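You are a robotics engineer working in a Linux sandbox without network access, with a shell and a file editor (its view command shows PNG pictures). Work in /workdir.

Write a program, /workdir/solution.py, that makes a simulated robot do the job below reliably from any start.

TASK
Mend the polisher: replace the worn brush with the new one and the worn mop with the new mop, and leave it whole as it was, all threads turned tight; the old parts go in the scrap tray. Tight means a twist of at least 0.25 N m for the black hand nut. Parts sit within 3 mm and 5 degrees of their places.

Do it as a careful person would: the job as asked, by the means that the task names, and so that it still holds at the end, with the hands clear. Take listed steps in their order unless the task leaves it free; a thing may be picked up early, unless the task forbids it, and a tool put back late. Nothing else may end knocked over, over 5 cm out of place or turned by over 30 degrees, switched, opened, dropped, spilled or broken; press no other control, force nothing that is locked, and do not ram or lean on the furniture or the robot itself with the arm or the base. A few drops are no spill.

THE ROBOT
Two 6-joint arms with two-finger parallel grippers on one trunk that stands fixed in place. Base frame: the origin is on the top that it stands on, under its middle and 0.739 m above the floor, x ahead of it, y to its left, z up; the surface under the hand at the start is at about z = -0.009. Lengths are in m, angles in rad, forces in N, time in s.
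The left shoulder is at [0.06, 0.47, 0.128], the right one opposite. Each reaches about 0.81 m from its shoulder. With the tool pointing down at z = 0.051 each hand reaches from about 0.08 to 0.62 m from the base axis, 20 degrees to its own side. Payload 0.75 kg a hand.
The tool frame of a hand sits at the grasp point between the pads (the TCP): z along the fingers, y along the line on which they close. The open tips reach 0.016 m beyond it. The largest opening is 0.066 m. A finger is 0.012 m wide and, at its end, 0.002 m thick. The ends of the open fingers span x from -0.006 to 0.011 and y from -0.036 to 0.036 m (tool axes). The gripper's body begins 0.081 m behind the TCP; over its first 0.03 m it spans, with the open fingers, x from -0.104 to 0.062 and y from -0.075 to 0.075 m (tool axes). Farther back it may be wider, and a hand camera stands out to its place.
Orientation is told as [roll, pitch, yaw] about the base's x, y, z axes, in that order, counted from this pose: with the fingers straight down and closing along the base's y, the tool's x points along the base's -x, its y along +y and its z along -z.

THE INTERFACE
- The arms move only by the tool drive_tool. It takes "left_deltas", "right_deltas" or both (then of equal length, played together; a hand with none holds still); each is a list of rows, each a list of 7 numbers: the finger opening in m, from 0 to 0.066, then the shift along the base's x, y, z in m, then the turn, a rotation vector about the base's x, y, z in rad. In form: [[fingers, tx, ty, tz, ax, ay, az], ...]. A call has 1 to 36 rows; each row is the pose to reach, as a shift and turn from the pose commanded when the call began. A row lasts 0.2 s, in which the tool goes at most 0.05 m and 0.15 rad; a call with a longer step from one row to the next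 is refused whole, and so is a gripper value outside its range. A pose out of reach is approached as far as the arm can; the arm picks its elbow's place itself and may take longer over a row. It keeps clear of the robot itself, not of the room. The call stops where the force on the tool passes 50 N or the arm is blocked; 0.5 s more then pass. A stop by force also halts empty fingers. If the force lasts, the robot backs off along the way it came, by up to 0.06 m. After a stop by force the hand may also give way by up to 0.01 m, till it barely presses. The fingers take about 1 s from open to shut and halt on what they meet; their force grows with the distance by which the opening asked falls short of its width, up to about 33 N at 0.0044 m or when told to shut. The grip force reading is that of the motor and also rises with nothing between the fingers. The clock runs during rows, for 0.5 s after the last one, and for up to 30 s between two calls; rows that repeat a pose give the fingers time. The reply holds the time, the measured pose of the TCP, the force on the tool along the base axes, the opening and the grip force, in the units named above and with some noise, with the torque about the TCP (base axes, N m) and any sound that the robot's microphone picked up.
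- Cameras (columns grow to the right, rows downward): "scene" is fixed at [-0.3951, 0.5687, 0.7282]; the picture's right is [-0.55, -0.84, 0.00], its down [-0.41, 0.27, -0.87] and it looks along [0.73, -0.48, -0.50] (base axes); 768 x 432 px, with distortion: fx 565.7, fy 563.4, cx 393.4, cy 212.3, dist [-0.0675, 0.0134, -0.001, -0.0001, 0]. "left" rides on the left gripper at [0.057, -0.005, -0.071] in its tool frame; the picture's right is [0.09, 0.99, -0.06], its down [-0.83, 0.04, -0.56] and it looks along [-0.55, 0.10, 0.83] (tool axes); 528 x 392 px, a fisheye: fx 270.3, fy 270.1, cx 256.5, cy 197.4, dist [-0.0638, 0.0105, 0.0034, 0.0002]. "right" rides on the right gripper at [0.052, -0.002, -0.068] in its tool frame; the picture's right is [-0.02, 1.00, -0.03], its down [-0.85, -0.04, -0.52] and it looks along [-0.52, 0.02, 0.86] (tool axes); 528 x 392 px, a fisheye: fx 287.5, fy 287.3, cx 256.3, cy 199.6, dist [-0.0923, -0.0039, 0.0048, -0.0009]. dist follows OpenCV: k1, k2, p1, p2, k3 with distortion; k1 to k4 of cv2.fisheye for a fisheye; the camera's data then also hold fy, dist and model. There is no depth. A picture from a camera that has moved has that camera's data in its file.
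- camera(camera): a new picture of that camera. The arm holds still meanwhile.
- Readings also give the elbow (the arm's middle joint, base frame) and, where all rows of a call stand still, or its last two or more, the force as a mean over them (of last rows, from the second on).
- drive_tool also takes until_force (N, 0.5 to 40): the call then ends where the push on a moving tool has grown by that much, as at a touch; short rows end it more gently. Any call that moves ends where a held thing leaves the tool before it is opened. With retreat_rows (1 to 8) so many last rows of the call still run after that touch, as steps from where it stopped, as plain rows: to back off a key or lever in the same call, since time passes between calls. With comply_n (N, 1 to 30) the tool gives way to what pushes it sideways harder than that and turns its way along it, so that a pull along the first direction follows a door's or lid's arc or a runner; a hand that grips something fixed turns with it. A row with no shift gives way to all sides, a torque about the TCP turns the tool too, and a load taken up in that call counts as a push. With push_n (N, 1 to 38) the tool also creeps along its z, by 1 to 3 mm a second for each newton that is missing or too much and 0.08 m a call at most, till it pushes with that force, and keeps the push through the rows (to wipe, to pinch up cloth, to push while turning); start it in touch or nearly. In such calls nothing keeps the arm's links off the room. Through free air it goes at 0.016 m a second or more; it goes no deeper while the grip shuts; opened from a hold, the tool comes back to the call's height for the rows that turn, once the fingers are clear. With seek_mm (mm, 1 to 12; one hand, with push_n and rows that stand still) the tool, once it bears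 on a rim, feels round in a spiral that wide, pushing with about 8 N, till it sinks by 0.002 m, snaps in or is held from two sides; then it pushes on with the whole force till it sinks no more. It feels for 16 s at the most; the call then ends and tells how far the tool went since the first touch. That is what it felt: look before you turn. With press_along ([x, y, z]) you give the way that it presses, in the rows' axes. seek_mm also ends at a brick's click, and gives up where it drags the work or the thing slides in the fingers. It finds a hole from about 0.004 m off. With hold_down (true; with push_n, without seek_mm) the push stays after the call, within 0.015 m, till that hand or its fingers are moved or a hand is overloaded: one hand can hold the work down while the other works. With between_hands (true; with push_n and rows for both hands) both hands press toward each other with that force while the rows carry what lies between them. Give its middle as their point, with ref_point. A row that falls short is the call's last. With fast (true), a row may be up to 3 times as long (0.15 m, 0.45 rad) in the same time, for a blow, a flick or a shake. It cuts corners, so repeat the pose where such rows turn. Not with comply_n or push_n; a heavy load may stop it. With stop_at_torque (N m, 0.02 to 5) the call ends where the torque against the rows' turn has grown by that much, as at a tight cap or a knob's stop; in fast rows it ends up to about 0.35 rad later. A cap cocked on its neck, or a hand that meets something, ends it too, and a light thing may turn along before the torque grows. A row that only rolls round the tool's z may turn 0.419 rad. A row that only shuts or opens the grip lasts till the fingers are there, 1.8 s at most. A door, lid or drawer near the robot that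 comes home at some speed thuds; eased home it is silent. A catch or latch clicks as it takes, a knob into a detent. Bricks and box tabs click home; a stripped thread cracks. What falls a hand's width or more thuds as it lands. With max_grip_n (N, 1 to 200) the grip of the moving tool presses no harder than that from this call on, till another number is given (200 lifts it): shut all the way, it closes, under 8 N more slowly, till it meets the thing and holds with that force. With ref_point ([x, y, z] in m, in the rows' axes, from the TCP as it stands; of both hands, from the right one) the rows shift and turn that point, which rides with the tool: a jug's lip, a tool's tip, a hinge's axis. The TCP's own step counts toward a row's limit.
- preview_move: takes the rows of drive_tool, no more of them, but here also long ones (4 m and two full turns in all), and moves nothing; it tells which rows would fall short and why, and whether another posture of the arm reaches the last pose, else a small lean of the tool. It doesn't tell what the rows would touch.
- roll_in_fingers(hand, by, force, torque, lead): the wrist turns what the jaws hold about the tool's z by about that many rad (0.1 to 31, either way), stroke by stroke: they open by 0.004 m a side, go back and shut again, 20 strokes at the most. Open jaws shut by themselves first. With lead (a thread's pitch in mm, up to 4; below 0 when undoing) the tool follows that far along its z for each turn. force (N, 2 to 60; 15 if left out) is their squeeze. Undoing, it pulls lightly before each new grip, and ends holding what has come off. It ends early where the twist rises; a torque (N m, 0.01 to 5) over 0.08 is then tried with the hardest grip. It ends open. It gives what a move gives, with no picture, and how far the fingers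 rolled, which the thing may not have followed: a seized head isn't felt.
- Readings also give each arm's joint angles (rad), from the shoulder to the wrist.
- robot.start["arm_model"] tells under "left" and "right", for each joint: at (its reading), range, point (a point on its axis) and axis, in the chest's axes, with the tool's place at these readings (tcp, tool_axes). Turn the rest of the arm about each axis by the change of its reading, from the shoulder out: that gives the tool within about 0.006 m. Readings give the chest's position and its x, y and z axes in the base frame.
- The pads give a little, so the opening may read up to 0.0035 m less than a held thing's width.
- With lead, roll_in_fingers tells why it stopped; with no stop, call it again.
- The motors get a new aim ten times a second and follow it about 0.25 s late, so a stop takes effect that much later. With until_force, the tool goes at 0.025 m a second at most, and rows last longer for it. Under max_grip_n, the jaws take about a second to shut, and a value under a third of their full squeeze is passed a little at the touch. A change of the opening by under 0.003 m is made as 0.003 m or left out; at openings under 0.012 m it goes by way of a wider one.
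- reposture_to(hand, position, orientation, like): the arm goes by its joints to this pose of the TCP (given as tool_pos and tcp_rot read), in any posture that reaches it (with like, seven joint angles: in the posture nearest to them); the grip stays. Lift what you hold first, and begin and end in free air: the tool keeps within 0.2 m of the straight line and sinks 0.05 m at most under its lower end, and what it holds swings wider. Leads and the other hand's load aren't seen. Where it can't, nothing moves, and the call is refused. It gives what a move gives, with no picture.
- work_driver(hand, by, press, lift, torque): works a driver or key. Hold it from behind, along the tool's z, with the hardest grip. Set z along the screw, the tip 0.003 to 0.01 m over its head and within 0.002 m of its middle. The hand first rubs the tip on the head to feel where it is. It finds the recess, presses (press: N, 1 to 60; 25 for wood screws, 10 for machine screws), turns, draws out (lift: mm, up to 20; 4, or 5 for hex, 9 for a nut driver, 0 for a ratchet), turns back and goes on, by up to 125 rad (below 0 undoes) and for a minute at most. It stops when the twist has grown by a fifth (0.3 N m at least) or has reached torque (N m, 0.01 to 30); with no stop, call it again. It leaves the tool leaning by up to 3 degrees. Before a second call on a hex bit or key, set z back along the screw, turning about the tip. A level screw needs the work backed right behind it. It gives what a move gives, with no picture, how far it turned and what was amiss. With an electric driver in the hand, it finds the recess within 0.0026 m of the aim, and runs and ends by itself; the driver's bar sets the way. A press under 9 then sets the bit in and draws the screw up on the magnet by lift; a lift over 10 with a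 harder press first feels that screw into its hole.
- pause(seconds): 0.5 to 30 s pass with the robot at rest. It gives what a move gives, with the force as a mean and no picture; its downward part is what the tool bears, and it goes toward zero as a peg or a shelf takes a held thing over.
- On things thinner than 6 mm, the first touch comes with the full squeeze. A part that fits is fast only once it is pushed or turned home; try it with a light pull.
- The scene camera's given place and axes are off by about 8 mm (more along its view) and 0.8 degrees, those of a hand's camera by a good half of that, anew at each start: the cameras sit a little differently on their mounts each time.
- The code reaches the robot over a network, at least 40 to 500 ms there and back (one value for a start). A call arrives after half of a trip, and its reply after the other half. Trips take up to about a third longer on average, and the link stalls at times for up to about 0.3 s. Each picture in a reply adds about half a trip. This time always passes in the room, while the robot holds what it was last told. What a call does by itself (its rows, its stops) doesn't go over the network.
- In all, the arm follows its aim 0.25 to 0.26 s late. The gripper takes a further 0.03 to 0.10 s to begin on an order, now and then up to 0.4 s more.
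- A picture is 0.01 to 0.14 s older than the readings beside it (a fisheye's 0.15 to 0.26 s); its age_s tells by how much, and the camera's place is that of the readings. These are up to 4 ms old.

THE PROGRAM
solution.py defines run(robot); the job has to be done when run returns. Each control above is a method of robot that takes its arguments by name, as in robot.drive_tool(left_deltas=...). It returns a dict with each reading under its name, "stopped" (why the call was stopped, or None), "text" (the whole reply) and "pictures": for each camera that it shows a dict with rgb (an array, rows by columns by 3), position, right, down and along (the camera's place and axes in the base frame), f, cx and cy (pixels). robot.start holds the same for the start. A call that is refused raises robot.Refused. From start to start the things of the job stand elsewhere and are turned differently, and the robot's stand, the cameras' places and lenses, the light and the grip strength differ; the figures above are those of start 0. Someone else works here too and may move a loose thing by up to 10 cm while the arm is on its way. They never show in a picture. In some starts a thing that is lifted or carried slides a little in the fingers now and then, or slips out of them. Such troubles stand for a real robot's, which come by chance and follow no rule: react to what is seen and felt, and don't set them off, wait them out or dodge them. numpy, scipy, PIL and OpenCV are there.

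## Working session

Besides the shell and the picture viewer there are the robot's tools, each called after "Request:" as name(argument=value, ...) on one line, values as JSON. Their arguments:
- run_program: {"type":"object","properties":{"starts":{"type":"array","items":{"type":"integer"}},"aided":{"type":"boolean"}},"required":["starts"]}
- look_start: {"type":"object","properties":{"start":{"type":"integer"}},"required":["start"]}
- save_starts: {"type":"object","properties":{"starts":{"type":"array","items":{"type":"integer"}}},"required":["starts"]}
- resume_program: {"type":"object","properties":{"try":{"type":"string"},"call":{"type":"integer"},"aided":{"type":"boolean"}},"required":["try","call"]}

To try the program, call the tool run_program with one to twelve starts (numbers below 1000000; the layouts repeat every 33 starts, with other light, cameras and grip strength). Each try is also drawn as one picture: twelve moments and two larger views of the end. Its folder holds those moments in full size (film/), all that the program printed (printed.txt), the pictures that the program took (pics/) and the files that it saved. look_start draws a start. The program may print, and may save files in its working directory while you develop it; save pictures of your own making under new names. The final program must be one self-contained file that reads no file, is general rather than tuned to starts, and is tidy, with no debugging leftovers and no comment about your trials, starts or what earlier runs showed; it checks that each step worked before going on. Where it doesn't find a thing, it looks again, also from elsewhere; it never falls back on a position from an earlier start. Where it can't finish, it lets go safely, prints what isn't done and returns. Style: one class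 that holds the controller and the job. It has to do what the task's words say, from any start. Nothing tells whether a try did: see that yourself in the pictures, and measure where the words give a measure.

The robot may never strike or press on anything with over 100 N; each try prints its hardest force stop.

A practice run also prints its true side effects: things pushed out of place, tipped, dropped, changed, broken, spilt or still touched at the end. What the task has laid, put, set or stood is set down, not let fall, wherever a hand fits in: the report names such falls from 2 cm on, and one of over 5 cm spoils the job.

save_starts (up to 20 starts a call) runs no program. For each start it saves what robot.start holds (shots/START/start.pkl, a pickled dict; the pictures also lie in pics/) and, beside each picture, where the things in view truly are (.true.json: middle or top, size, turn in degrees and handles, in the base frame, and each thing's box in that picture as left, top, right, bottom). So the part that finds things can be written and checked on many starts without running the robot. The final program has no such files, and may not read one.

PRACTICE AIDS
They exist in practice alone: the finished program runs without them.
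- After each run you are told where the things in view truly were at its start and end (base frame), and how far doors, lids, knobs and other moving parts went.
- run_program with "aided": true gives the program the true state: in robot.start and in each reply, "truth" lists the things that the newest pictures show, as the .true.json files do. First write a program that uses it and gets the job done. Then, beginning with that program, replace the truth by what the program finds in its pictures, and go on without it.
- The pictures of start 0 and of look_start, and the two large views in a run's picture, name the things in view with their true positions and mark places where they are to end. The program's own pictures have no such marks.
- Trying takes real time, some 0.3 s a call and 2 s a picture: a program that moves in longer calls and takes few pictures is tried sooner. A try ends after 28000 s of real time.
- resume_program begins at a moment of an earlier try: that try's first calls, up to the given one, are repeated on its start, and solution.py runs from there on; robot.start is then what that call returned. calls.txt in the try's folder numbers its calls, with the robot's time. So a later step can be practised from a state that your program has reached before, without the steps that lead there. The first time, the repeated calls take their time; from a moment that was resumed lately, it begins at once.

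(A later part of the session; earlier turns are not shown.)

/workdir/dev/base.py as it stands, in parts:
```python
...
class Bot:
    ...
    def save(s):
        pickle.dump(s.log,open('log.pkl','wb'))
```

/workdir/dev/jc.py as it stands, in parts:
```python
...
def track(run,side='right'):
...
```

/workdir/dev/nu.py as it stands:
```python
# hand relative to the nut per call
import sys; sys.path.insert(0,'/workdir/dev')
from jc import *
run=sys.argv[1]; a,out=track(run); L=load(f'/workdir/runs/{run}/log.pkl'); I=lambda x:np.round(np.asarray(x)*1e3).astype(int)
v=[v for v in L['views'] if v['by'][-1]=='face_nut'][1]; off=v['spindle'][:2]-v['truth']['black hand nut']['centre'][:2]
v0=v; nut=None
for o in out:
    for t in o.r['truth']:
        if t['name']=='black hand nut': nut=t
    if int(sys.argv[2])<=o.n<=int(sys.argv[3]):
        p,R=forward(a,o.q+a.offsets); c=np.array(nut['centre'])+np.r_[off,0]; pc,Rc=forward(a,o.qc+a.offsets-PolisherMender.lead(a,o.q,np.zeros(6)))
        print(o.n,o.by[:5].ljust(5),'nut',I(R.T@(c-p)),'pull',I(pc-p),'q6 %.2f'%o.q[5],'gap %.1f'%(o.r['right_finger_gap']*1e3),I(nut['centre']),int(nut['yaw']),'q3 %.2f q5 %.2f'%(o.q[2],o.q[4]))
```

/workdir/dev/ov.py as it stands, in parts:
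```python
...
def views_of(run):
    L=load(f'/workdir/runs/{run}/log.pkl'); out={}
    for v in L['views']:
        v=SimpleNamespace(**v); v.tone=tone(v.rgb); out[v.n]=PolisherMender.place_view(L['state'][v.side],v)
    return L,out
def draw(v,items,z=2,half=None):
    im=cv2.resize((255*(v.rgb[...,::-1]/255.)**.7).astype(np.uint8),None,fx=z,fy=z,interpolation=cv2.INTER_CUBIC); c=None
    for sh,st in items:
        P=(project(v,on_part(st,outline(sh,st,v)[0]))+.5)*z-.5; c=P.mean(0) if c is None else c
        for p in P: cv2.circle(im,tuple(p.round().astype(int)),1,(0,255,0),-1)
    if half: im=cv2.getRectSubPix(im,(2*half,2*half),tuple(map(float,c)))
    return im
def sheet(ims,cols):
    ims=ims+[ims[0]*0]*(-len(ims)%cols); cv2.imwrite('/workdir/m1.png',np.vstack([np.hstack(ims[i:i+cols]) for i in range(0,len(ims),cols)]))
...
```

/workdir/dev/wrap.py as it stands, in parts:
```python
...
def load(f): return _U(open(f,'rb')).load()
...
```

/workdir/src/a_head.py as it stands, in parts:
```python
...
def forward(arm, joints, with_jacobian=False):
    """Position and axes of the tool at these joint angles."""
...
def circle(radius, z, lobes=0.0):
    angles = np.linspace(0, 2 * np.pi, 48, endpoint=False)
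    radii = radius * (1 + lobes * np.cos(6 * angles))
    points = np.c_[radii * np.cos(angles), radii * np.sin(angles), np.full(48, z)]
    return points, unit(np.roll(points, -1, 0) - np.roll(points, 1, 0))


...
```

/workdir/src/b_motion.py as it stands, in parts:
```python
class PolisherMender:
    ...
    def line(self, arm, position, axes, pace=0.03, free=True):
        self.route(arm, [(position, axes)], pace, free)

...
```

```bash
cd /workdir && sed -i 's/np.round(np.asarray(x)\*1e3)/np.round(np.nan_to_num(x)*1e3)/' dev/nu.py; python3 dev/nu.py 023_start4 586 620 | grep -v centr | sed 's/  */ /g; s/\[ /[/g; s/ q3.*//'; python3 - <<'E'
import sys; sys.path.insert(0,'/workdir/dev')
from ov import *
L,V=views_of('023_start9'); ims=[]
for n in (637,650): 
    v=V[n]; ims.append(draw(v,[],2)[200:784,200:860])
sheet(ims,2)
E
```

```text
587 roll nut [-2 -2 1] pull [-2 -1 4] q6 -2.90 gap 48.2 [361 -8 200] 36
588 set_f nut [-1 -1 0] pull [-1 -1 4] q6 -2.90 gap 31.2 [361 -8 200] 37
589 bear nut [-1 -1 0] pull [1 1 -12] q6 -2.90 gap 31.2 [361 -8 200] 37
590 roll nut [0 0 -6] pull [2 2 -6] q6 2.89 gap 28.7 [361 -8 199] 74
591 bear nut [0 0 -6] pull [0 0 0] q6 2.90 gap 28.7 [361 -8 199] 74
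592 set_f nut [0 -1 -7] pull [0 0 1] q6 2.90 gap 47.7 [361 -8 199] 74
593 roll nut [-1 1 -10] pull [-1 0 4] q6 0.00 gap 47.7 [361 -8 199] 74
595 shift nut [1 1 7] pull [0 1 -4] q6 0.00 gap 47.7 [361 -8 199] 74
596 roll nut [-2 -1 7] pull [-1 1 -4] q6 -2.90 gap 47.7 [361 -8 199] 74
597 set_f nut [-1 0 3] pull [0 0 0] q6 -2.90 gap 32.4 [361 -8 199] 74
598 bear nut [-1 0 3] pull [1 1 -12] q6 -2.90 gap 32.4 [361 -8 199] 74
599 roll nut [0 0 -3] pull [1 0 -5] q6 2.90 gap 29.1 [361 -7 197] 110
600 bear nut [0 0 -3] pull [0 0 0] q6 2.90 gap 29.1 [361 -7 197] 110
601 set_f nut [-1 0 -4] pull [0 -1 1] q6 2.90 gap 48.2 [361 -7 197] 110
602 roll nut [0 1 -4] pull [-1 0 1] q6 0.00 gap 48.2 [361 -7 197] 110
604 shift nut [2 1 6] pull [-2 -1 10] q6 -0.00 gap 48.2 [361 -7 197] 110
607 roll nut [-3 0 10] pull [-3 0 7] q6 -2.90 gap 48.2 [361 -7 197] 110
608 set_f nut [-3 -1 13] pull [-3 1 4] q6 -2.90 gap 32.3 [361 -7 197] 110
609 bear nut [-3 -1 13] pull [1 1 -12] q6 -2.90 gap 32.3 [361 -7 197] 110
610 roll nut [-1 0 8] pull [5 -1 -6] q6 2.90 gap 31.9 [359 -5 196] 144
611 bear nut [-1 0 8] pull [0 0 0] q6 2.90 gap 31.9 [359 -5 196] 144
612 set_f nut [-2 0 6] pull [-1 -1 2] q6 2.90 gap 47.9 [359 -5 196] 144
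613 roll nut [1 0 11] pull [0 0 -2] q6 -0.00 gap 47.9 [359 -5 196] 144
615 roll nut [-1 -1 5] pull [-2 1 3] q6 -2.90 gap 47.9 [359 -5 196] 144
616 set_f nut [-1 0 3] pull [-1 -1 5] q6 -2.90 gap 32.6 [359 -5 196] 144
617 bear nut [-1 0 3] pull [1 1 -12] q6 -2.90 gap 32.6 [359 -5 196] 144
618 roll nut [-2 0 -2] pull [7 -3 -6] q6 1.07 gap 29.5 [355 0 195] -71
619 bear nut [-2 0 -2] pull [8 -2 7] q6 1.06 gap 29.4 [355 0 195] -71
620 set_f nut [0 -2 1] pull [6 -4 4] q6 1.05 gap 48.4 [355 0 195] -71
```

View /workdir/m1.png

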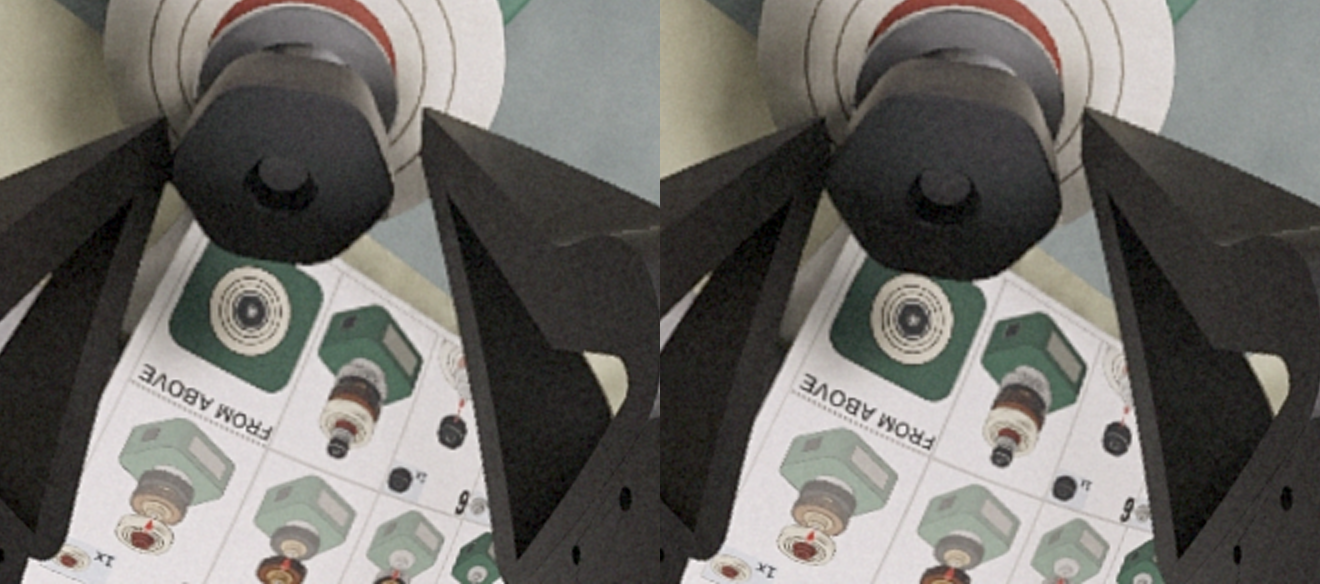

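```bash
cd /workdir && cat > dev/yaw.py <<'E'
import sys; sys.path.insert(0,'/workdir/dev')
from jc import *
W=lambda x:(x+30)%60-30
G=[]
for run in sys.argv[1:]:
    L=load(f'/workdir/runs/{run}/log.pkl'); V=L['views']; E=[]
    for v,w in zip(V,V[1:]):
        if v['by'][-1]=='face_nut': E.append(W(np.degrees(w['spindle'][5])-v['truth']['black hand nut']['yaw']))
    print(run,len(E),np.percentile(E,[0,10,50,90,100]).round())
    a,out=track(run); s=L['state']['spindle'][6]
    for o in out:
        t=[t for t in o.r['truth'] if t['name']=='black hand nut']
        if t and 'stroke' in o.st and o.r['right_finger_gap']<.04:
            y=forward(a,o.q+a.offsets)[1][:,1]; G.append((W(np.degrees(np.arctan2(y[1],y[0]))-t[0]['yaw']-np.median(E)),o.r['right_finger_gap']*1e3/s))
G=np.array(G)
for lo in range(-30,30,5):
    g=G[(G[:,0]>=lo)&(G[:,0]<lo+5),1]; print(lo,len(g),np.percentile(g,[10,50,90]).round(1),end='; ')
E
python3 dev/yaw.py 023_start{3,4,7,9,11,13} 019_start17
```

```text
023_start3 22 [-30. -30.  27.  30.  30.]
023_start4 23 [-30. -30.  28.  30.  30.]
023_start7 27 [-30. -29. -27.  29.  30.]
023_start9 29 [-30. -29.  27.  29.  30.]
023_start11 27 [-30. -29. -25.  30.  30.]
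023_start13 24 [-29. -27.  29.  30.  30.]
019_start17 31 [-30. -29. -27.  30.  30.]
-30 46 [32.7 33.6 34.7]; -25 28 [33.1 34.3 35.5]; -20 34 [33.2 33.9 34.8]; -15 34 [30.6 33.3 34.8]; -10 52 [33.2 34.  35.5]; -5 48 [32.7 33.8 34.5]; 0 48 [33.4 34.4 35.1]; 5 29 [33.  33.9 35.3]; 10 36 [31.4 33.5 34.9]; 15 20 [33.1 34.2 34.7]; 20 50 [31.  33.5 34.4]; 25 35 [30.8 33.9 35. ]; 
```

```bash
cd /workdir && sed -i "s/-np.median(E))/-30)/; s/\['yaw'\]))$/['yaw']-30))/" dev/yaw.py && python3 dev/yaw.py 023_start{3,4,7,9,11,13} 019_start17
```

```text
023_start3 22 [-6. -4. -0.  3.  5.]
023_start4 23 [-8. -2. -0.  2.  3.]
023_start7 27 [-2. -1.  1.  3.  7.]
023_start9 29 [-9. -3. -1.  3.  5.]
023_start11 27 [-4. -2.  1.  3.  6.]
023_start13 24 [-2. -1. -0.  3.  5.]
019_start17 31 [-3. -2.  0.  3.  7.]
-30 31 [33.2 34.  34.8]; -25 47 [32.9 33.6 34.9]; -20 22 [33.  34.2 35.1]; -15 45 [31.  33.3 34.1]; -10 49 [32.7 34.  35.3]; -5 56 [33.2 33.7 34.8]; 0 42 [33.4 34.  34.8]; 5 20 [32.6 34.5 35.3]; 10 36 [31.3 33.6 35.2]; 15 33 [32.6 33.9 34.5]; 20 52 [30.7 33.6 34.7]; 25 27 [31.2 33.3 34.7]; 
```

```bash
cd /workdir && cat > dev/gap.py <<'E'
import sys; sys.path.insert(0,'/workdir/dev')
from jc import *
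import pickle
G=[]
for k,run in enumerate(sys.argv[1:]):
    L=load(f'/workdir/runs/{run}/log.pkl'); a,out=track(run); s=L['state']['spindle'][6]
    v=[v for v in L['views'] if v['by'][-1]=='face_nut'][1]; T=v['truth']; off=np.r_[v['spindle'][:2]-T['black hand nut']['centre'][:2],v['spindle'][2]-.0145*s-T['steel flange']['foot_top_z'][1]]
    for o in out:
        t=[t for t in o.r['truth'] if t['name']=='black hand nut']
        if t and o.by=='set_fingers' and {'stroke','lifts_off','tighten_nut'}&set(o.st) and o.r['right_finger_gap']<.04:
            p,R=forward(a,o.q+a.offsets); y=R[:,1]; G.append((np.degrees(np.arctan2(y[1],y[0]))-t[0]['yaw'],o.r['right_finger_gap']*1e3-35*s,*(1e3*R.T@(t[0]['centre']+off-p)),'stroke' in o.st,k,o.r['right_grip_force']))
G=np.array(G); np.save('/tmp/G.npy',G)
im=np.full((620,1260,3),255,np.uint8)
for g in G:
    c=(0,0,255) if g[5] else (255,0,0); y=int(100-g[1]*30)
    cv2.circle(im,(int(g[0]%180*7),y),3,c,-1); cv2.circle(im,(int(300+g[2]*40),y+310),3,c,-1); cv2.circle(im,(int(800+g[4]*15),y+310),3,c,-1)
for x in range(0,180,30): cv2.line(im,(x*7,0),(x*7,300),(0,0,0))
for x in (300,800,950): cv2.line(im,(x,320),(x,620),(0,0,0))
for y in (100,410): cv2.line(im,(0,y),(1260,y),(0,0,0))
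cv2.imwrite('/workdir/m1.png',im); print(np.median(G[G[:,5]>0,7]),np.median(G[G[:,5]==0,7]))
E
python3 dev/gap.py 023_start{3,4,7,9,11,13} 019_start{17,0,8,22} 020_start{1,2}
```

```text
9.8 32.9
```

View /workdir/m1.png

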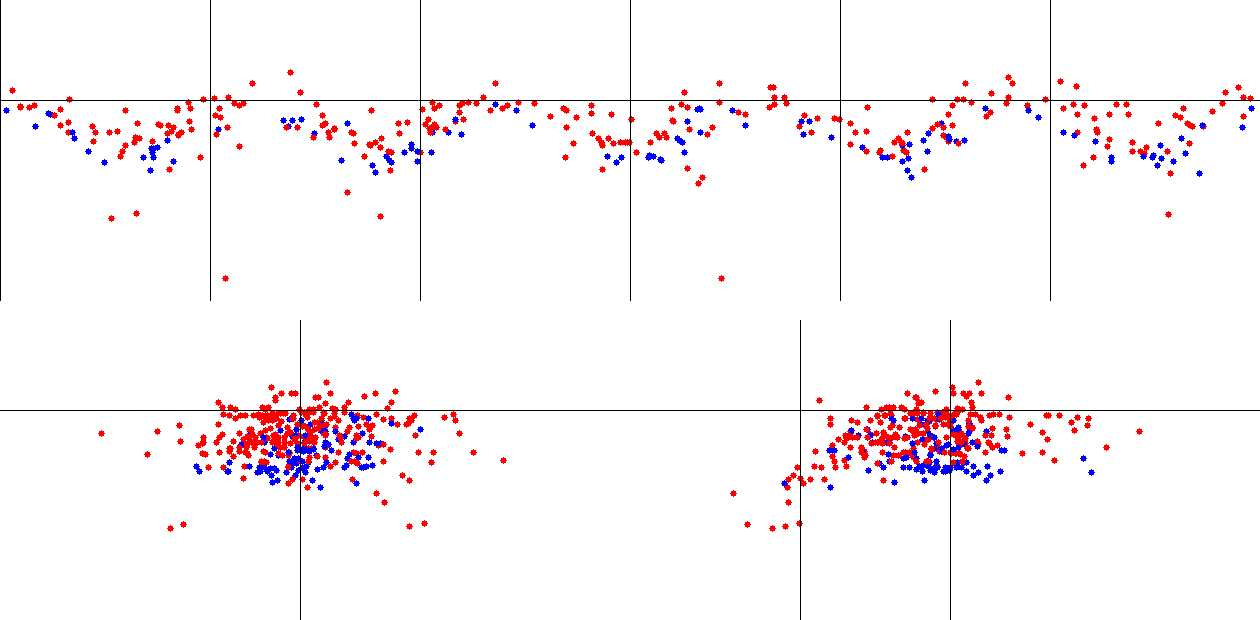

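```bash
cd /workdir && wc -l src/* && cat src/a_head.py
```

```text
  414 src/a_head.py
  258 src/b_motion.py
  580 src/c_job.py
 1252 total
"""Mends the polisher: swaps its worn brush and mop for new ones and tightens the hand nut.

Each arm first calibrates its joints and its camera from a few pictures. Parts are then found
by fitting their outlines to the pictures. The right hand does all the work at the spindle; the
left hand brings the new parts to a free place on the table that both can reach.
"""
from dataclasses import dataclass
from types import SimpleNamespace

import cv2
import numpy as np
from scipy.spatial.transform import Rotation

UP = np.array([0.0, 0.0, 1.0])
FINGERS_DOWN = np.diag([-1.0, 1.0, -1.0])
JOINTS = [0, 1, 3, 4, 5, 6]
DEAD_BAND = np.array([1.8, 3.0, 4.0, 2.0, 2.0, 1.0]) * 1e-3
LOAD_BAND = np.array([0.0, 16.0, 10.0, 0.0, 0.0, 0.0]) * 1e-3
SAG = np.array([0.0, -30.0, -28.0, 0.0, 0.0, 0.0]) * 1e-3
LEAST_STEP = np.array([0.5, 2.0, 2.0, 1.5, 1.0, 1.0]) * 1e-3
WIDE_OPEN = 0.066
FINGER_TIP = np.array([0.003, 0.0, 0.0157])
TIP_HALF_WIDTH = 0.005
WRIST_TO_TCP = 0.2
ARM_LENGTH = 0.6057
HAND_BODY = np.array([[-0.107, -0.078, -0.25], [0.068, 0.078, -0.075]])
CARRY_HEIGHT = 0.1
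POLISHER_BERTH = 0.19
BOARD_THICKNESS = 0.009
SPINDLE_HEIGHT = 206.5
SURELY_THREADED = 5.0
THREAD_PITCH = 1.5
FULL_STROKE = 5.8
NUT_OPENING = 0.048
LIGHT_GRIP = 12
FULL_GRIP = 200
SEATED_TWIST = 0.25
LEAST_TWIST = 0.43
TIGHT_TWIST = 0.52


@dataclass(eq=False)
class Shape:
    """A round part in mm at scale 1, with z = 0 at its top.

    A tier is a cylinder (radius, bottom, top, depth of its six lobes), and a ring is a further
    visible circle (radius, z). A mark (radius, z, weight) is a circle that is redder or, with a
    weight below 0, less red than the rest; together the marks are at least as red as the tint.
    Tiers that belong to the cover only hide the part.
    """
    name: str
    tiers: tuple
    rings: tuple = ()
    marks: tuple = ()
    tint: float = -0.3
    cover: tuple = ()

    @property
    def height(self):
        return -self.tiers[-1][1]

    @property
    def radius(self):
        return max(tier[0] for tier in self.tiers)

    def raised(self, by):
        return Shape(self.name, tuple((r, low + by, high + by, lobes) for r, low, high, lobes in self.tiers),
                     tuple((r, z + by) for r, z in self.rings))


SPINDLE = Shape("spindle", ((3.9, -1.5, 0, 0), (4.8, -19, -2.5, 0), (5.6, -90, -21, 0)))
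NUT = Shape("hand nut", ((17.6, -13, 0, 0.03), (11.5, -19, -13, 0)), ((4.9, 0),), ((11, 0, -1),))
FLANGE = Shape("flange", ((13.15, -9.5, 0, 0), (20.5, -12, -9.5, 0)), ((6, 0),), NUT.marks)
NEW_MOP = Shape("new mop", ((15.5, -11.6, 0, 0), (47.3, -30, -12, 0)), ((6, 0), (21.2, -11.6)),
                ((18.4, -11.6, 1), (34, -12, -1)), 0.25)
WORN_MOP = Shape("worn mop", (NEW_MOP.tiers[0], (41.8, -30, -12, 0)), NEW_MOP.rings, NEW_MOP.marks, 0.15)
NEW_BRUSH = Shape("new brush", ((15.5, -12, 0, 0), (45.8, -34, -13.5, 0)), ((6, 0), (26.9, -12)),
                  ((36, -13.5, 1), (21, -12, -0.5), (65, -34, -0.5)), 0.12)
WORN_BRUSH = Shape("worn brush", (NEW_BRUSH.tiers[0], (39, -34, -13.5, 0)), NEW_BRUSH.rings)
BLACK_BRUSH = Shape("black brush", NEW_BRUSH.tiers, NEW_BRUSH.rings)
STACK_BOTTOM = -124.5
TRAY_SIZE = np.array([0.25, 0.13])
PARKING = {NUT: (0.115, -0.17), FLANGE: (0.095, -0.105)}
HANDOVER = (0.11, 0.02)


def stack_top(parts):
    return STACK_BOTTOM + sum(part.height for part in parts)


def stack_of(parts):
    """The spindle with the upper two of these parts, as one shape with z = 0 at the spindle's tip."""
    layers = [SPINDLE] + [part.raised(stack_top(parts[:k + 1])) for k, part in enumerate(parts)][-2:]
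    return Shape("polisher", sum((layer.tiers for layer in layers), ()), sum((layer.rings for layer in layers), ()))


def unit(v):
    return v / np.maximum(np.linalg.norm(v, axis=-1, keepdims=True), 1e-12)


def turn(vector):
    return cv2.Rodrigues(np.asarray(vector, float))[0]


def turn_vector(matrix):
    return Rotation.from_matrix(matrix).as_rotvec()


def turn_onto(a, b):
    """The smallest rotation that takes direction a to direction b."""
    axis = np.cross(a, b)
    return turn(unit(axis) * np.arctan2(np.linalg.norm(axis), np.dot(a, b)))


def orthonormal(columns):
    u, _, v = np.linalg.svd(np.array(columns, float).T)
    return u @ v


def tool_axes(heading, lean=0.0, roll=0.0):
    """Fingers down, rolled about their length, then leaning with their tips toward the heading."""
    return turn(heading * UP) @ turn([0, -lean, 0]) @ turn(roll * UP) @ FINGERS_DOWN


def lattice(*axes):
    return np.stack(np.meshgrid(*axes, indexing="ij"), -1)


def span(half, step):
    count = int(round(half / step))
    return np.arange(-count, count + 1) * step


def forward(arm, joints, with_jacobian=False):
    """Position and axes of the tool at these joint angles."""
    rot, shift, axes, points = np.eye(3), arm.chest, [], []
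    for axis, point, angle in zip(arm.axes, arm.points, joints - arm.model_joints):
        axes.append(rot @ axis)
        points.append(rot @ point + shift)
        step = turn(axis * angle)
        shift = shift + rot @ (point - step @ point)
        rot = rot @ step
    pose = rot @ arm.model_tcp + shift, rot @ arm.model_axes
    if with_jacobian:
        return *pose, np.hstack([np.cross(axes, pose[0] - np.array(points)), axes]).T
    return pose


def inverse(arm, position, axes, joints):
    """The joint angles for a tool pose, in the posture of the given ones."""
    for _ in range(60):
        at, rot, jacobian = forward(arm, joints, True)
        error = np.r_[position - at, turn_vector(axes @ rot.T)]
        if np.linalg.norm(error) < 1e-6:
            if np.all((joints > arm.limits[:, 0]) & (joints < arm.limits[:, 1])):
                return joints
            break
        step = np.linalg.solve(jacobian.T @ jacobian + 1e-6 * np.eye(6), jacobian.T @ error)
        joints = joints + step * min(1.0, 0.3 / np.abs(step).max())
        joints[2] = max(joints[2], 0.3)
    raise RuntimeError(f"the {arm.side} hand can't reach {np.round(position, 3)}")


def leaned(arm, position, axes, lean):
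    return turn(lean * np.cross(unit((position - arm.shoulder) * [1, 1, 0]), UP)) @ axes


def needed_lean(arm, position, axes, margin=0.0):
    """The least further lean that keeps the elbow bent and off the wall beside the right shoulder."""
    for lean in sorted(span(0.8, 0.005), key=abs):
        wrist = position - WRIST_TO_TCP * leaned(arm, position, axes, lean)[:, 2] - arm.shoulder
        reach = np.linalg.norm(wrist)
        if reach < ARM_LENGTH - 0.005 - margin:
            slope = np.arcsin(wrist[2] / reach) + np.arccos(reach / ARM_LENGTH)
            elbow = arm.shoulder[1] + ARM_LENGTH / 2 * np.cos(slope) * unit(wrist[:2])[1]
            if elbow > -abs(arm.shoulder[1]) - 0.052 + margin:
                return lean
    raise RuntimeError(f"the {arm.side} hand can't reach {np.round(position, 3)}")


def in_steps(start, poses, pace):
    """Poses a row apart on the straight ways from the start through the given ones."""
    steps = []
    for (at, rot), (position, axes) in zip([start] + poses, poses):
        shift, twist = position - at, turn_vector(axes @ rot.T)
        count = int(max(np.linalg.norm(shift) / pace, np.linalg.norm(twist) / 0.1) + 0.999)
        steps += [(at + part * shift, turn(part * twist) @ rot) for part in np.linspace(0, 1, count + 1)[1:]]
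    return steps or [start]


def fisheye_gain(lens, angle):
    k, square = lens["dist"], angle * angle
    return 1 + square * (k[0] + square * (k[1] + square * (k[2] + square * k[3])))


def project(view, points):
    lens, local = view.lens, (points - view.eye) @ view.axes
    radius = np.hypot(local[..., 0], local[..., 1]) + 1e-12
    angle = np.minimum(np.arctan2(radius, local[..., 2]), 1.5)
    spread = (angle * fisheye_gain(lens, angle) / radius)[..., None]
    return local[..., :2] * spread * [lens["f"], lens["fy"]] + [lens["cx"], lens["cy"]]


def sight_lines(lens, pixels):
    """Unit rays through these pixels, in the camera's axes."""
    flat = (pixels - [lens["cx"], lens["cy"]]) / [lens["f"], lens["fy"]]
    angle = radius = np.linalg.norm(flat, axis=-1, keepdims=True)
    for _ in range(12):
        angle = radius / fisheye_gain(lens, angle)
    return np.concatenate([unit(flat) * np.sin(angle), np.cos(angle)], -1)


def sample(image, pixels, mode=cv2.INTER_LINEAR):
    return cv2.remap(image, pixels.astype(np.float32), None, mode)


def tone(rgb):
    """A lightly smoothed picture in which the grain is about as strong in light and shade."""
    return cv2.GaussianBlur(16 * np.sqrt(rgb.astype(np.float32) + 4), (0, 0), 0.9)


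def redness(colours):
    return np.log((colours[..., 0] + 6) / (colours[..., 1] + 6))


def edge_field(image):
    """Per pixel, the doubled angle of the edge's normal as a vector up to 1 long."""
    soft = cv2.GaussianBlur(image, (0, 0), 0.8)
    gx, gy = cv2.Sobel(soft, -1, 1, 0) / 8, cv2.Sobel(soft, -1, 0, 1) / 8
    xx, yy, xy = (gx * gx).sum(2), (gy * gy).sum(2), (gx * gy).sum(2)
    return np.dstack([xx - yy, 2 * xy]) / (xx + yy + 16)[..., None]


def edge_normals(view, points, tangents):
    pixels = project(view, points)
    return pixels, unit(project(view, points + 1e-4 * tangents) - pixels)[..., ::-1] * [1, -1]


def nearest_edges(view, pixels, normals, reach):
    """How far along each normal the picture's edge lies, and how much to trust it."""
    steps = np.arange(-reach - 1, reach + 1.01, 0.25)
    line = pixels[:, None] + normals[:, None] * steps[:, None]
    profile = sample(view.tone, line, cv2.INTER_CUBIC)
    slope = np.linalg.norm(profile[:, 4:] - profile[:, :-4], axis=2)
    peaks = slope[:, 1:-1] * (slope[:, 1:-1] > slope[:, :-2]) * (slope[:, 1:-1] >= slope[:, 2:])
    steps = steps[3:-3]
    best = (np.sqrt(peaks) / (1 + (steps / reach) ** 2)).argmax(1)
    strength = peaks[np.arange(len(best)), best] ** 2
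    return steps[best], strength / (strength + 25) * sample(view.clear, line, cv2.INTER_NEAREST).min(1)


def circle(radius, z, lobes=0.0):
    angles = np.linspace(0, 2 * np.pi, 48, endpoint=False)
    radii = radius * (1 + lobes * np.cos(6 * angles))
    points = np.c_[radii * np.cos(angles), radii * np.sin(angles), np.full(48, z)]
    return points, unit(np.roll(points, -1, 0) - np.roll(points, 1, 0))


def part_axes(state):
    """A part's state is its top's middle (3), its tilt (2), its turn and its scale."""
    return turn([state[3], state[4], 0]) @ turn(state[5] * UP)


def part_state(top, axes, scale):
    tilt = turn_onto(UP, axes[:, 2])
    return np.r_[top, turn_vector(tilt)[:2], turn_vector(tilt.T @ axes)[2], scale]


def on_part(state, points):
    return state[:3] + 1e-3 * state[6] * np.asarray(points) @ part_axes(state).T


def outline(shape, state, view):
    """Points on the shape's edges that it doesn't hide from the camera, and their tangents."""
    eye = (view.eye - state[:3]) @ part_axes(state) / (1e-3 * state[6])
    curves = [circle(*ring) for ring in shape.rings]
    for radius, bottom, top, lobes in shape.tiers:
        curves += [circle(radius, bottom, lobes), circle(radius, top, lobes)]
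        rim = curves[-1][0][:, :2]
        side = unit(rim - eye[:2]) @ [eye[1], -eye[0]]
        heights = np.linspace(bottom, top, max(6, int((top - bottom) / 2)))[1:-1, None]
        if np.hypot(*eye[:2]) > 1.5 * radius:
            curves += [(np.r_[rim[k], 0] + heights * UP, UP + 0 * heights)
                       for k in (side.argmin(), side.argmax())]
    points, tangents = (np.concatenate(column) for column in zip(*curves))
    ray = eye - points
    rise = np.where(np.abs(ray[:, 2]) < 1e-6, 1e-6, ray[:, 2])
    closest = -(points[:, :2] * ray[:, :2]).sum(1) / (ray[:, :2] ** 2).sum(1)
    seen = np.ones(len(points), bool)
    for radius, bottom, top, lobes in shape.tiers + shape.cover:
        ends = (np.array([[bottom], [top]]) - 0.2 - points[:, 2]) / rise
        first, last = np.maximum(ends.min(0), 0), ends.max(0)
        passing = points + ray * np.clip(closest, first, last)[:, None]
        seen &= (last <= first) | (np.hypot(passing[:, 0], passing[:, 1]) > radius * (0.99 - lobes))
    return points[seen], tangents[seen] @ part_axes(state).T


def agreement(shape, state, views, shifts=np.zeros((1, 3))):
    """How well the pictures' edges follow the outline (0 to 1), for each shift of the part."""
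    total, shown, count = 0.0, 0.0, 0
    for view in views:
        points, tangents = (column[::2] for column in outline(shape, state, view))
        points = on_part(state, points)
        x, y = edge_normals(view, points, tangents)[1].T
        pixels = project(view, points + shifts[:, None])
        field = sample(view.field, pixels)
        total = total + field[..., 0] @ (x * x - y * y) + field[..., 1] @ (2 * x * y)
        shown = shown + sample(view.clear, pixels, cv2.INTER_NEAREST).sum(1)
        count += len(points)
    return total / np.maximum(shown, 0.6 * count)


def colouring(shape, state, views, shifts=np.zeros((1, 3))):
    """How plainly the pictures show the shape's coloured marks, for each shift of the part."""
    total = np.zeros(len(shifts))
    for radius, z, weight in shape.marks:
        points = on_part(state, circle(radius, z)[0][::3]) + shifts[:, None]
        colours, shown = map(np.array, zip(*(plan_view(view, points) for view in views)))
        total += weight * (redness(colours) * shown).sum((0, 2)) / np.maximum(shown.sum((0, 2)), 8)
    return total


def best_shift(shape, state, views, across, upward, step):
    shifts = lattice(span(across, step), span(across, step), span(upward, step)).reshape(-1, 3)
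    scores = [agreement(shape, state, views, some) + 0.3 * colouring(shape, state, views, some)
              for some in np.array_split(shifts, len(shifts) // 4000 + 1)]
    return state + np.r_[shifts[np.concatenate(scores).argmax()], np.zeros(4)]


def refine(shape, state, views, doubt, reaches=(5, 4, 3, 3, 2, 2, 2)):
    """Draws the outline onto the pictures' edges; doubt is how far each number may be off."""
    first, doubt = state, np.asarray(doubt) + 1e-7
    for reach in reaches:
        matrix, vector = np.eye(7), (first - state) / doubt
        for view in views:
            points, tangents = outline(shape, state, view)
            pixels, normals = edge_normals(view, on_part(state, points), tangents)
            error, trust = nearest_edges(view, pixels, normals, reach)
            slopes = np.array([((project(view, on_part(state + nudge, points)) - pixels) * normals).sum(1)
                               for nudge in np.diag(1e-3 * doubt)]) * 1e3
            weighted = slopes * trust / (1 + (error / (0.35 * reach)) ** 2)
            matrix, vector = matrix + weighted @ slopes.T, vector + weighted @ error
        state = state + doubt * np.linalg.solve(matrix, vector)
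    return state


def fit_stack(parts, state, views, across, upward, scale_doubt=0.0):
    """Fits the spindle with these parts on it: how well they fit, its state and the nut's top."""
    shape, top = stack_of([part for part in parts if part is not NUT]), stack_top(parts)
    shape.cover = NUT.raised(top + 3).tiers * (NUT in parts)
    state = best_shift(shape, state, views[::1 + len(views) // 4], across, upward, 0.002)
    state = refine(shape, state, views, [0.01, 0.01, 0.3 * upward, 0, 0, 0, scale_doubt])
    fit = SimpleNamespace(parts=parts, state=state, score=agreement(shape, state, views)[0])
    if NUT in parts:
        seated = np.r_[on_part(state, top * UP), 0, 0, 0, state[6]]
        rises, turns = np.arange(-2, 18, 0.5)[:, None] * 1e-3 * UP, np.arange(8) * np.pi / 24
        scores = np.array([agreement(NUT, seated + yaw * np.eye(7)[5], views, rises) for yaw in turns])
        yaw, rise = np.unravel_index(scores.argmax(), scores.shape)
        nut = refine(NUT, seated + np.r_[rises[rise], 0, 0, turns[yaw], 0], views,
                     [0, 0, 0.002, 0, 0, 0.1, 0], (3, 2, 2))
        fit.score *= agreement(NUT, nut, views)[0] > 0.3
        fit.nut_top, state[5] = nut[2], nut[5]
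        fit.nut = agreement(NUT, nut, views)[0]  #D
    return fit


def finger_edges(gap):
    """Points and tangents on the outline of the finger ends, in tool axes."""
    corner = np.array([-1.9, 0, 15.7])
    lines = [(corner, [7.9, 0, 15.7], 8), (corner, [-6.9, 0, -14.3], 12),
             ([7.9, 2.1, 15.7], [13.1, 12.4, -9.3], 12)]
    points = np.concatenate([np.linspace(a, b, n + 4)[2:-2] for a, b, n in lines]) * 1e-3 + [0, gap / 2, 0]
    tangents = np.concatenate([np.tile(unit(np.subtract(b, a)), (n, 1)) for a, b, n in lines])
    return np.r_[points, points * [1, -1, 1]], np.r_[tangents, tangents * [1, -1, 1]]


def unhidden(camera, gap, size):
    """Marks the pixels inside the lens's circle that the fingers don't cover."""
    clear = np.zeros(size, np.uint8)
    cv2.circle(clear, (int(camera.lens["cx"]), int(camera.lens["cy"])), 262, 1, -1)
    clear[:3] = clear[-3:] = clear[:, :3] = clear[:, -3:] = 0
    finger = np.array([[-3, 0, 16.5], [9, 0, 16.5], [9, 3.5, 16.5], [19, 24, -30], [24, 45, -40],
                       [-9, 0, -20], [-14, 0, -60], [-14, 45, -60]]) * 1e-3 + [0, gap / 2 - 0.0005, 0]
    for side in (1, -1):
        corners = project(camera, finger * [1, side, 1]).round().astype(np.int32)
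        cv2.fillConvexPoly(clear, cv2.convexHull(corners), 0)
    return clear


def matched_rays(views):
    """For each spot that two pictures share: both pictures' numbers, both rays and a weight."""
    finder = cv2.SIFT_create(1200, contrastThreshold=0.015, enable_precise_upscale=True)
    spots, matches = [], []
    for view in views:
        keys, looks = finder.detectAndCompute(cv2.cvtColor(view.rgb, cv2.COLOR_RGB2GRAY), view.clear)
        spots.append((keys, np.sqrt(looks / looks.sum(1, keepdims=True))) if len(keys) > 1 else None)
    for a, b in zip(*np.tril_indices(len(views), -1)):
        if spots[a] and spots[b]:
            for best, second in cv2.BFMatcher().knnMatch(spots[a][1], spots[b][1], k=2):
                here, there = spots[a][0][best.queryIdx], spots[b][0][best.trainIdx]
                if best.distance < 0.8 * second.distance and np.hypot(*np.subtract(here.pt, there.pt)) > 5:
                    matches.append((a, b, here.pt, there.pt, 1 / np.hypot(1, here.size / 6)))
    if len(matches) < 100:
        raise RuntimeError("the pictures show too little to calibrate the arm")
    a, b, here, there, weight = map(np.array, zip(*matches))
    return a, b, sight_lines(views[0].lens, here), sight_lines(views[0].lens, there), weight


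def plan_view(view, points):
    """The colours that the picture shows at these points, and which of them it does show."""
    pixels = project(view, points)
    return sample(view.tone, pixels) ** 2 / 256, sample(view.clear, pixels, cv2.INTER_NEAREST) > 0
```

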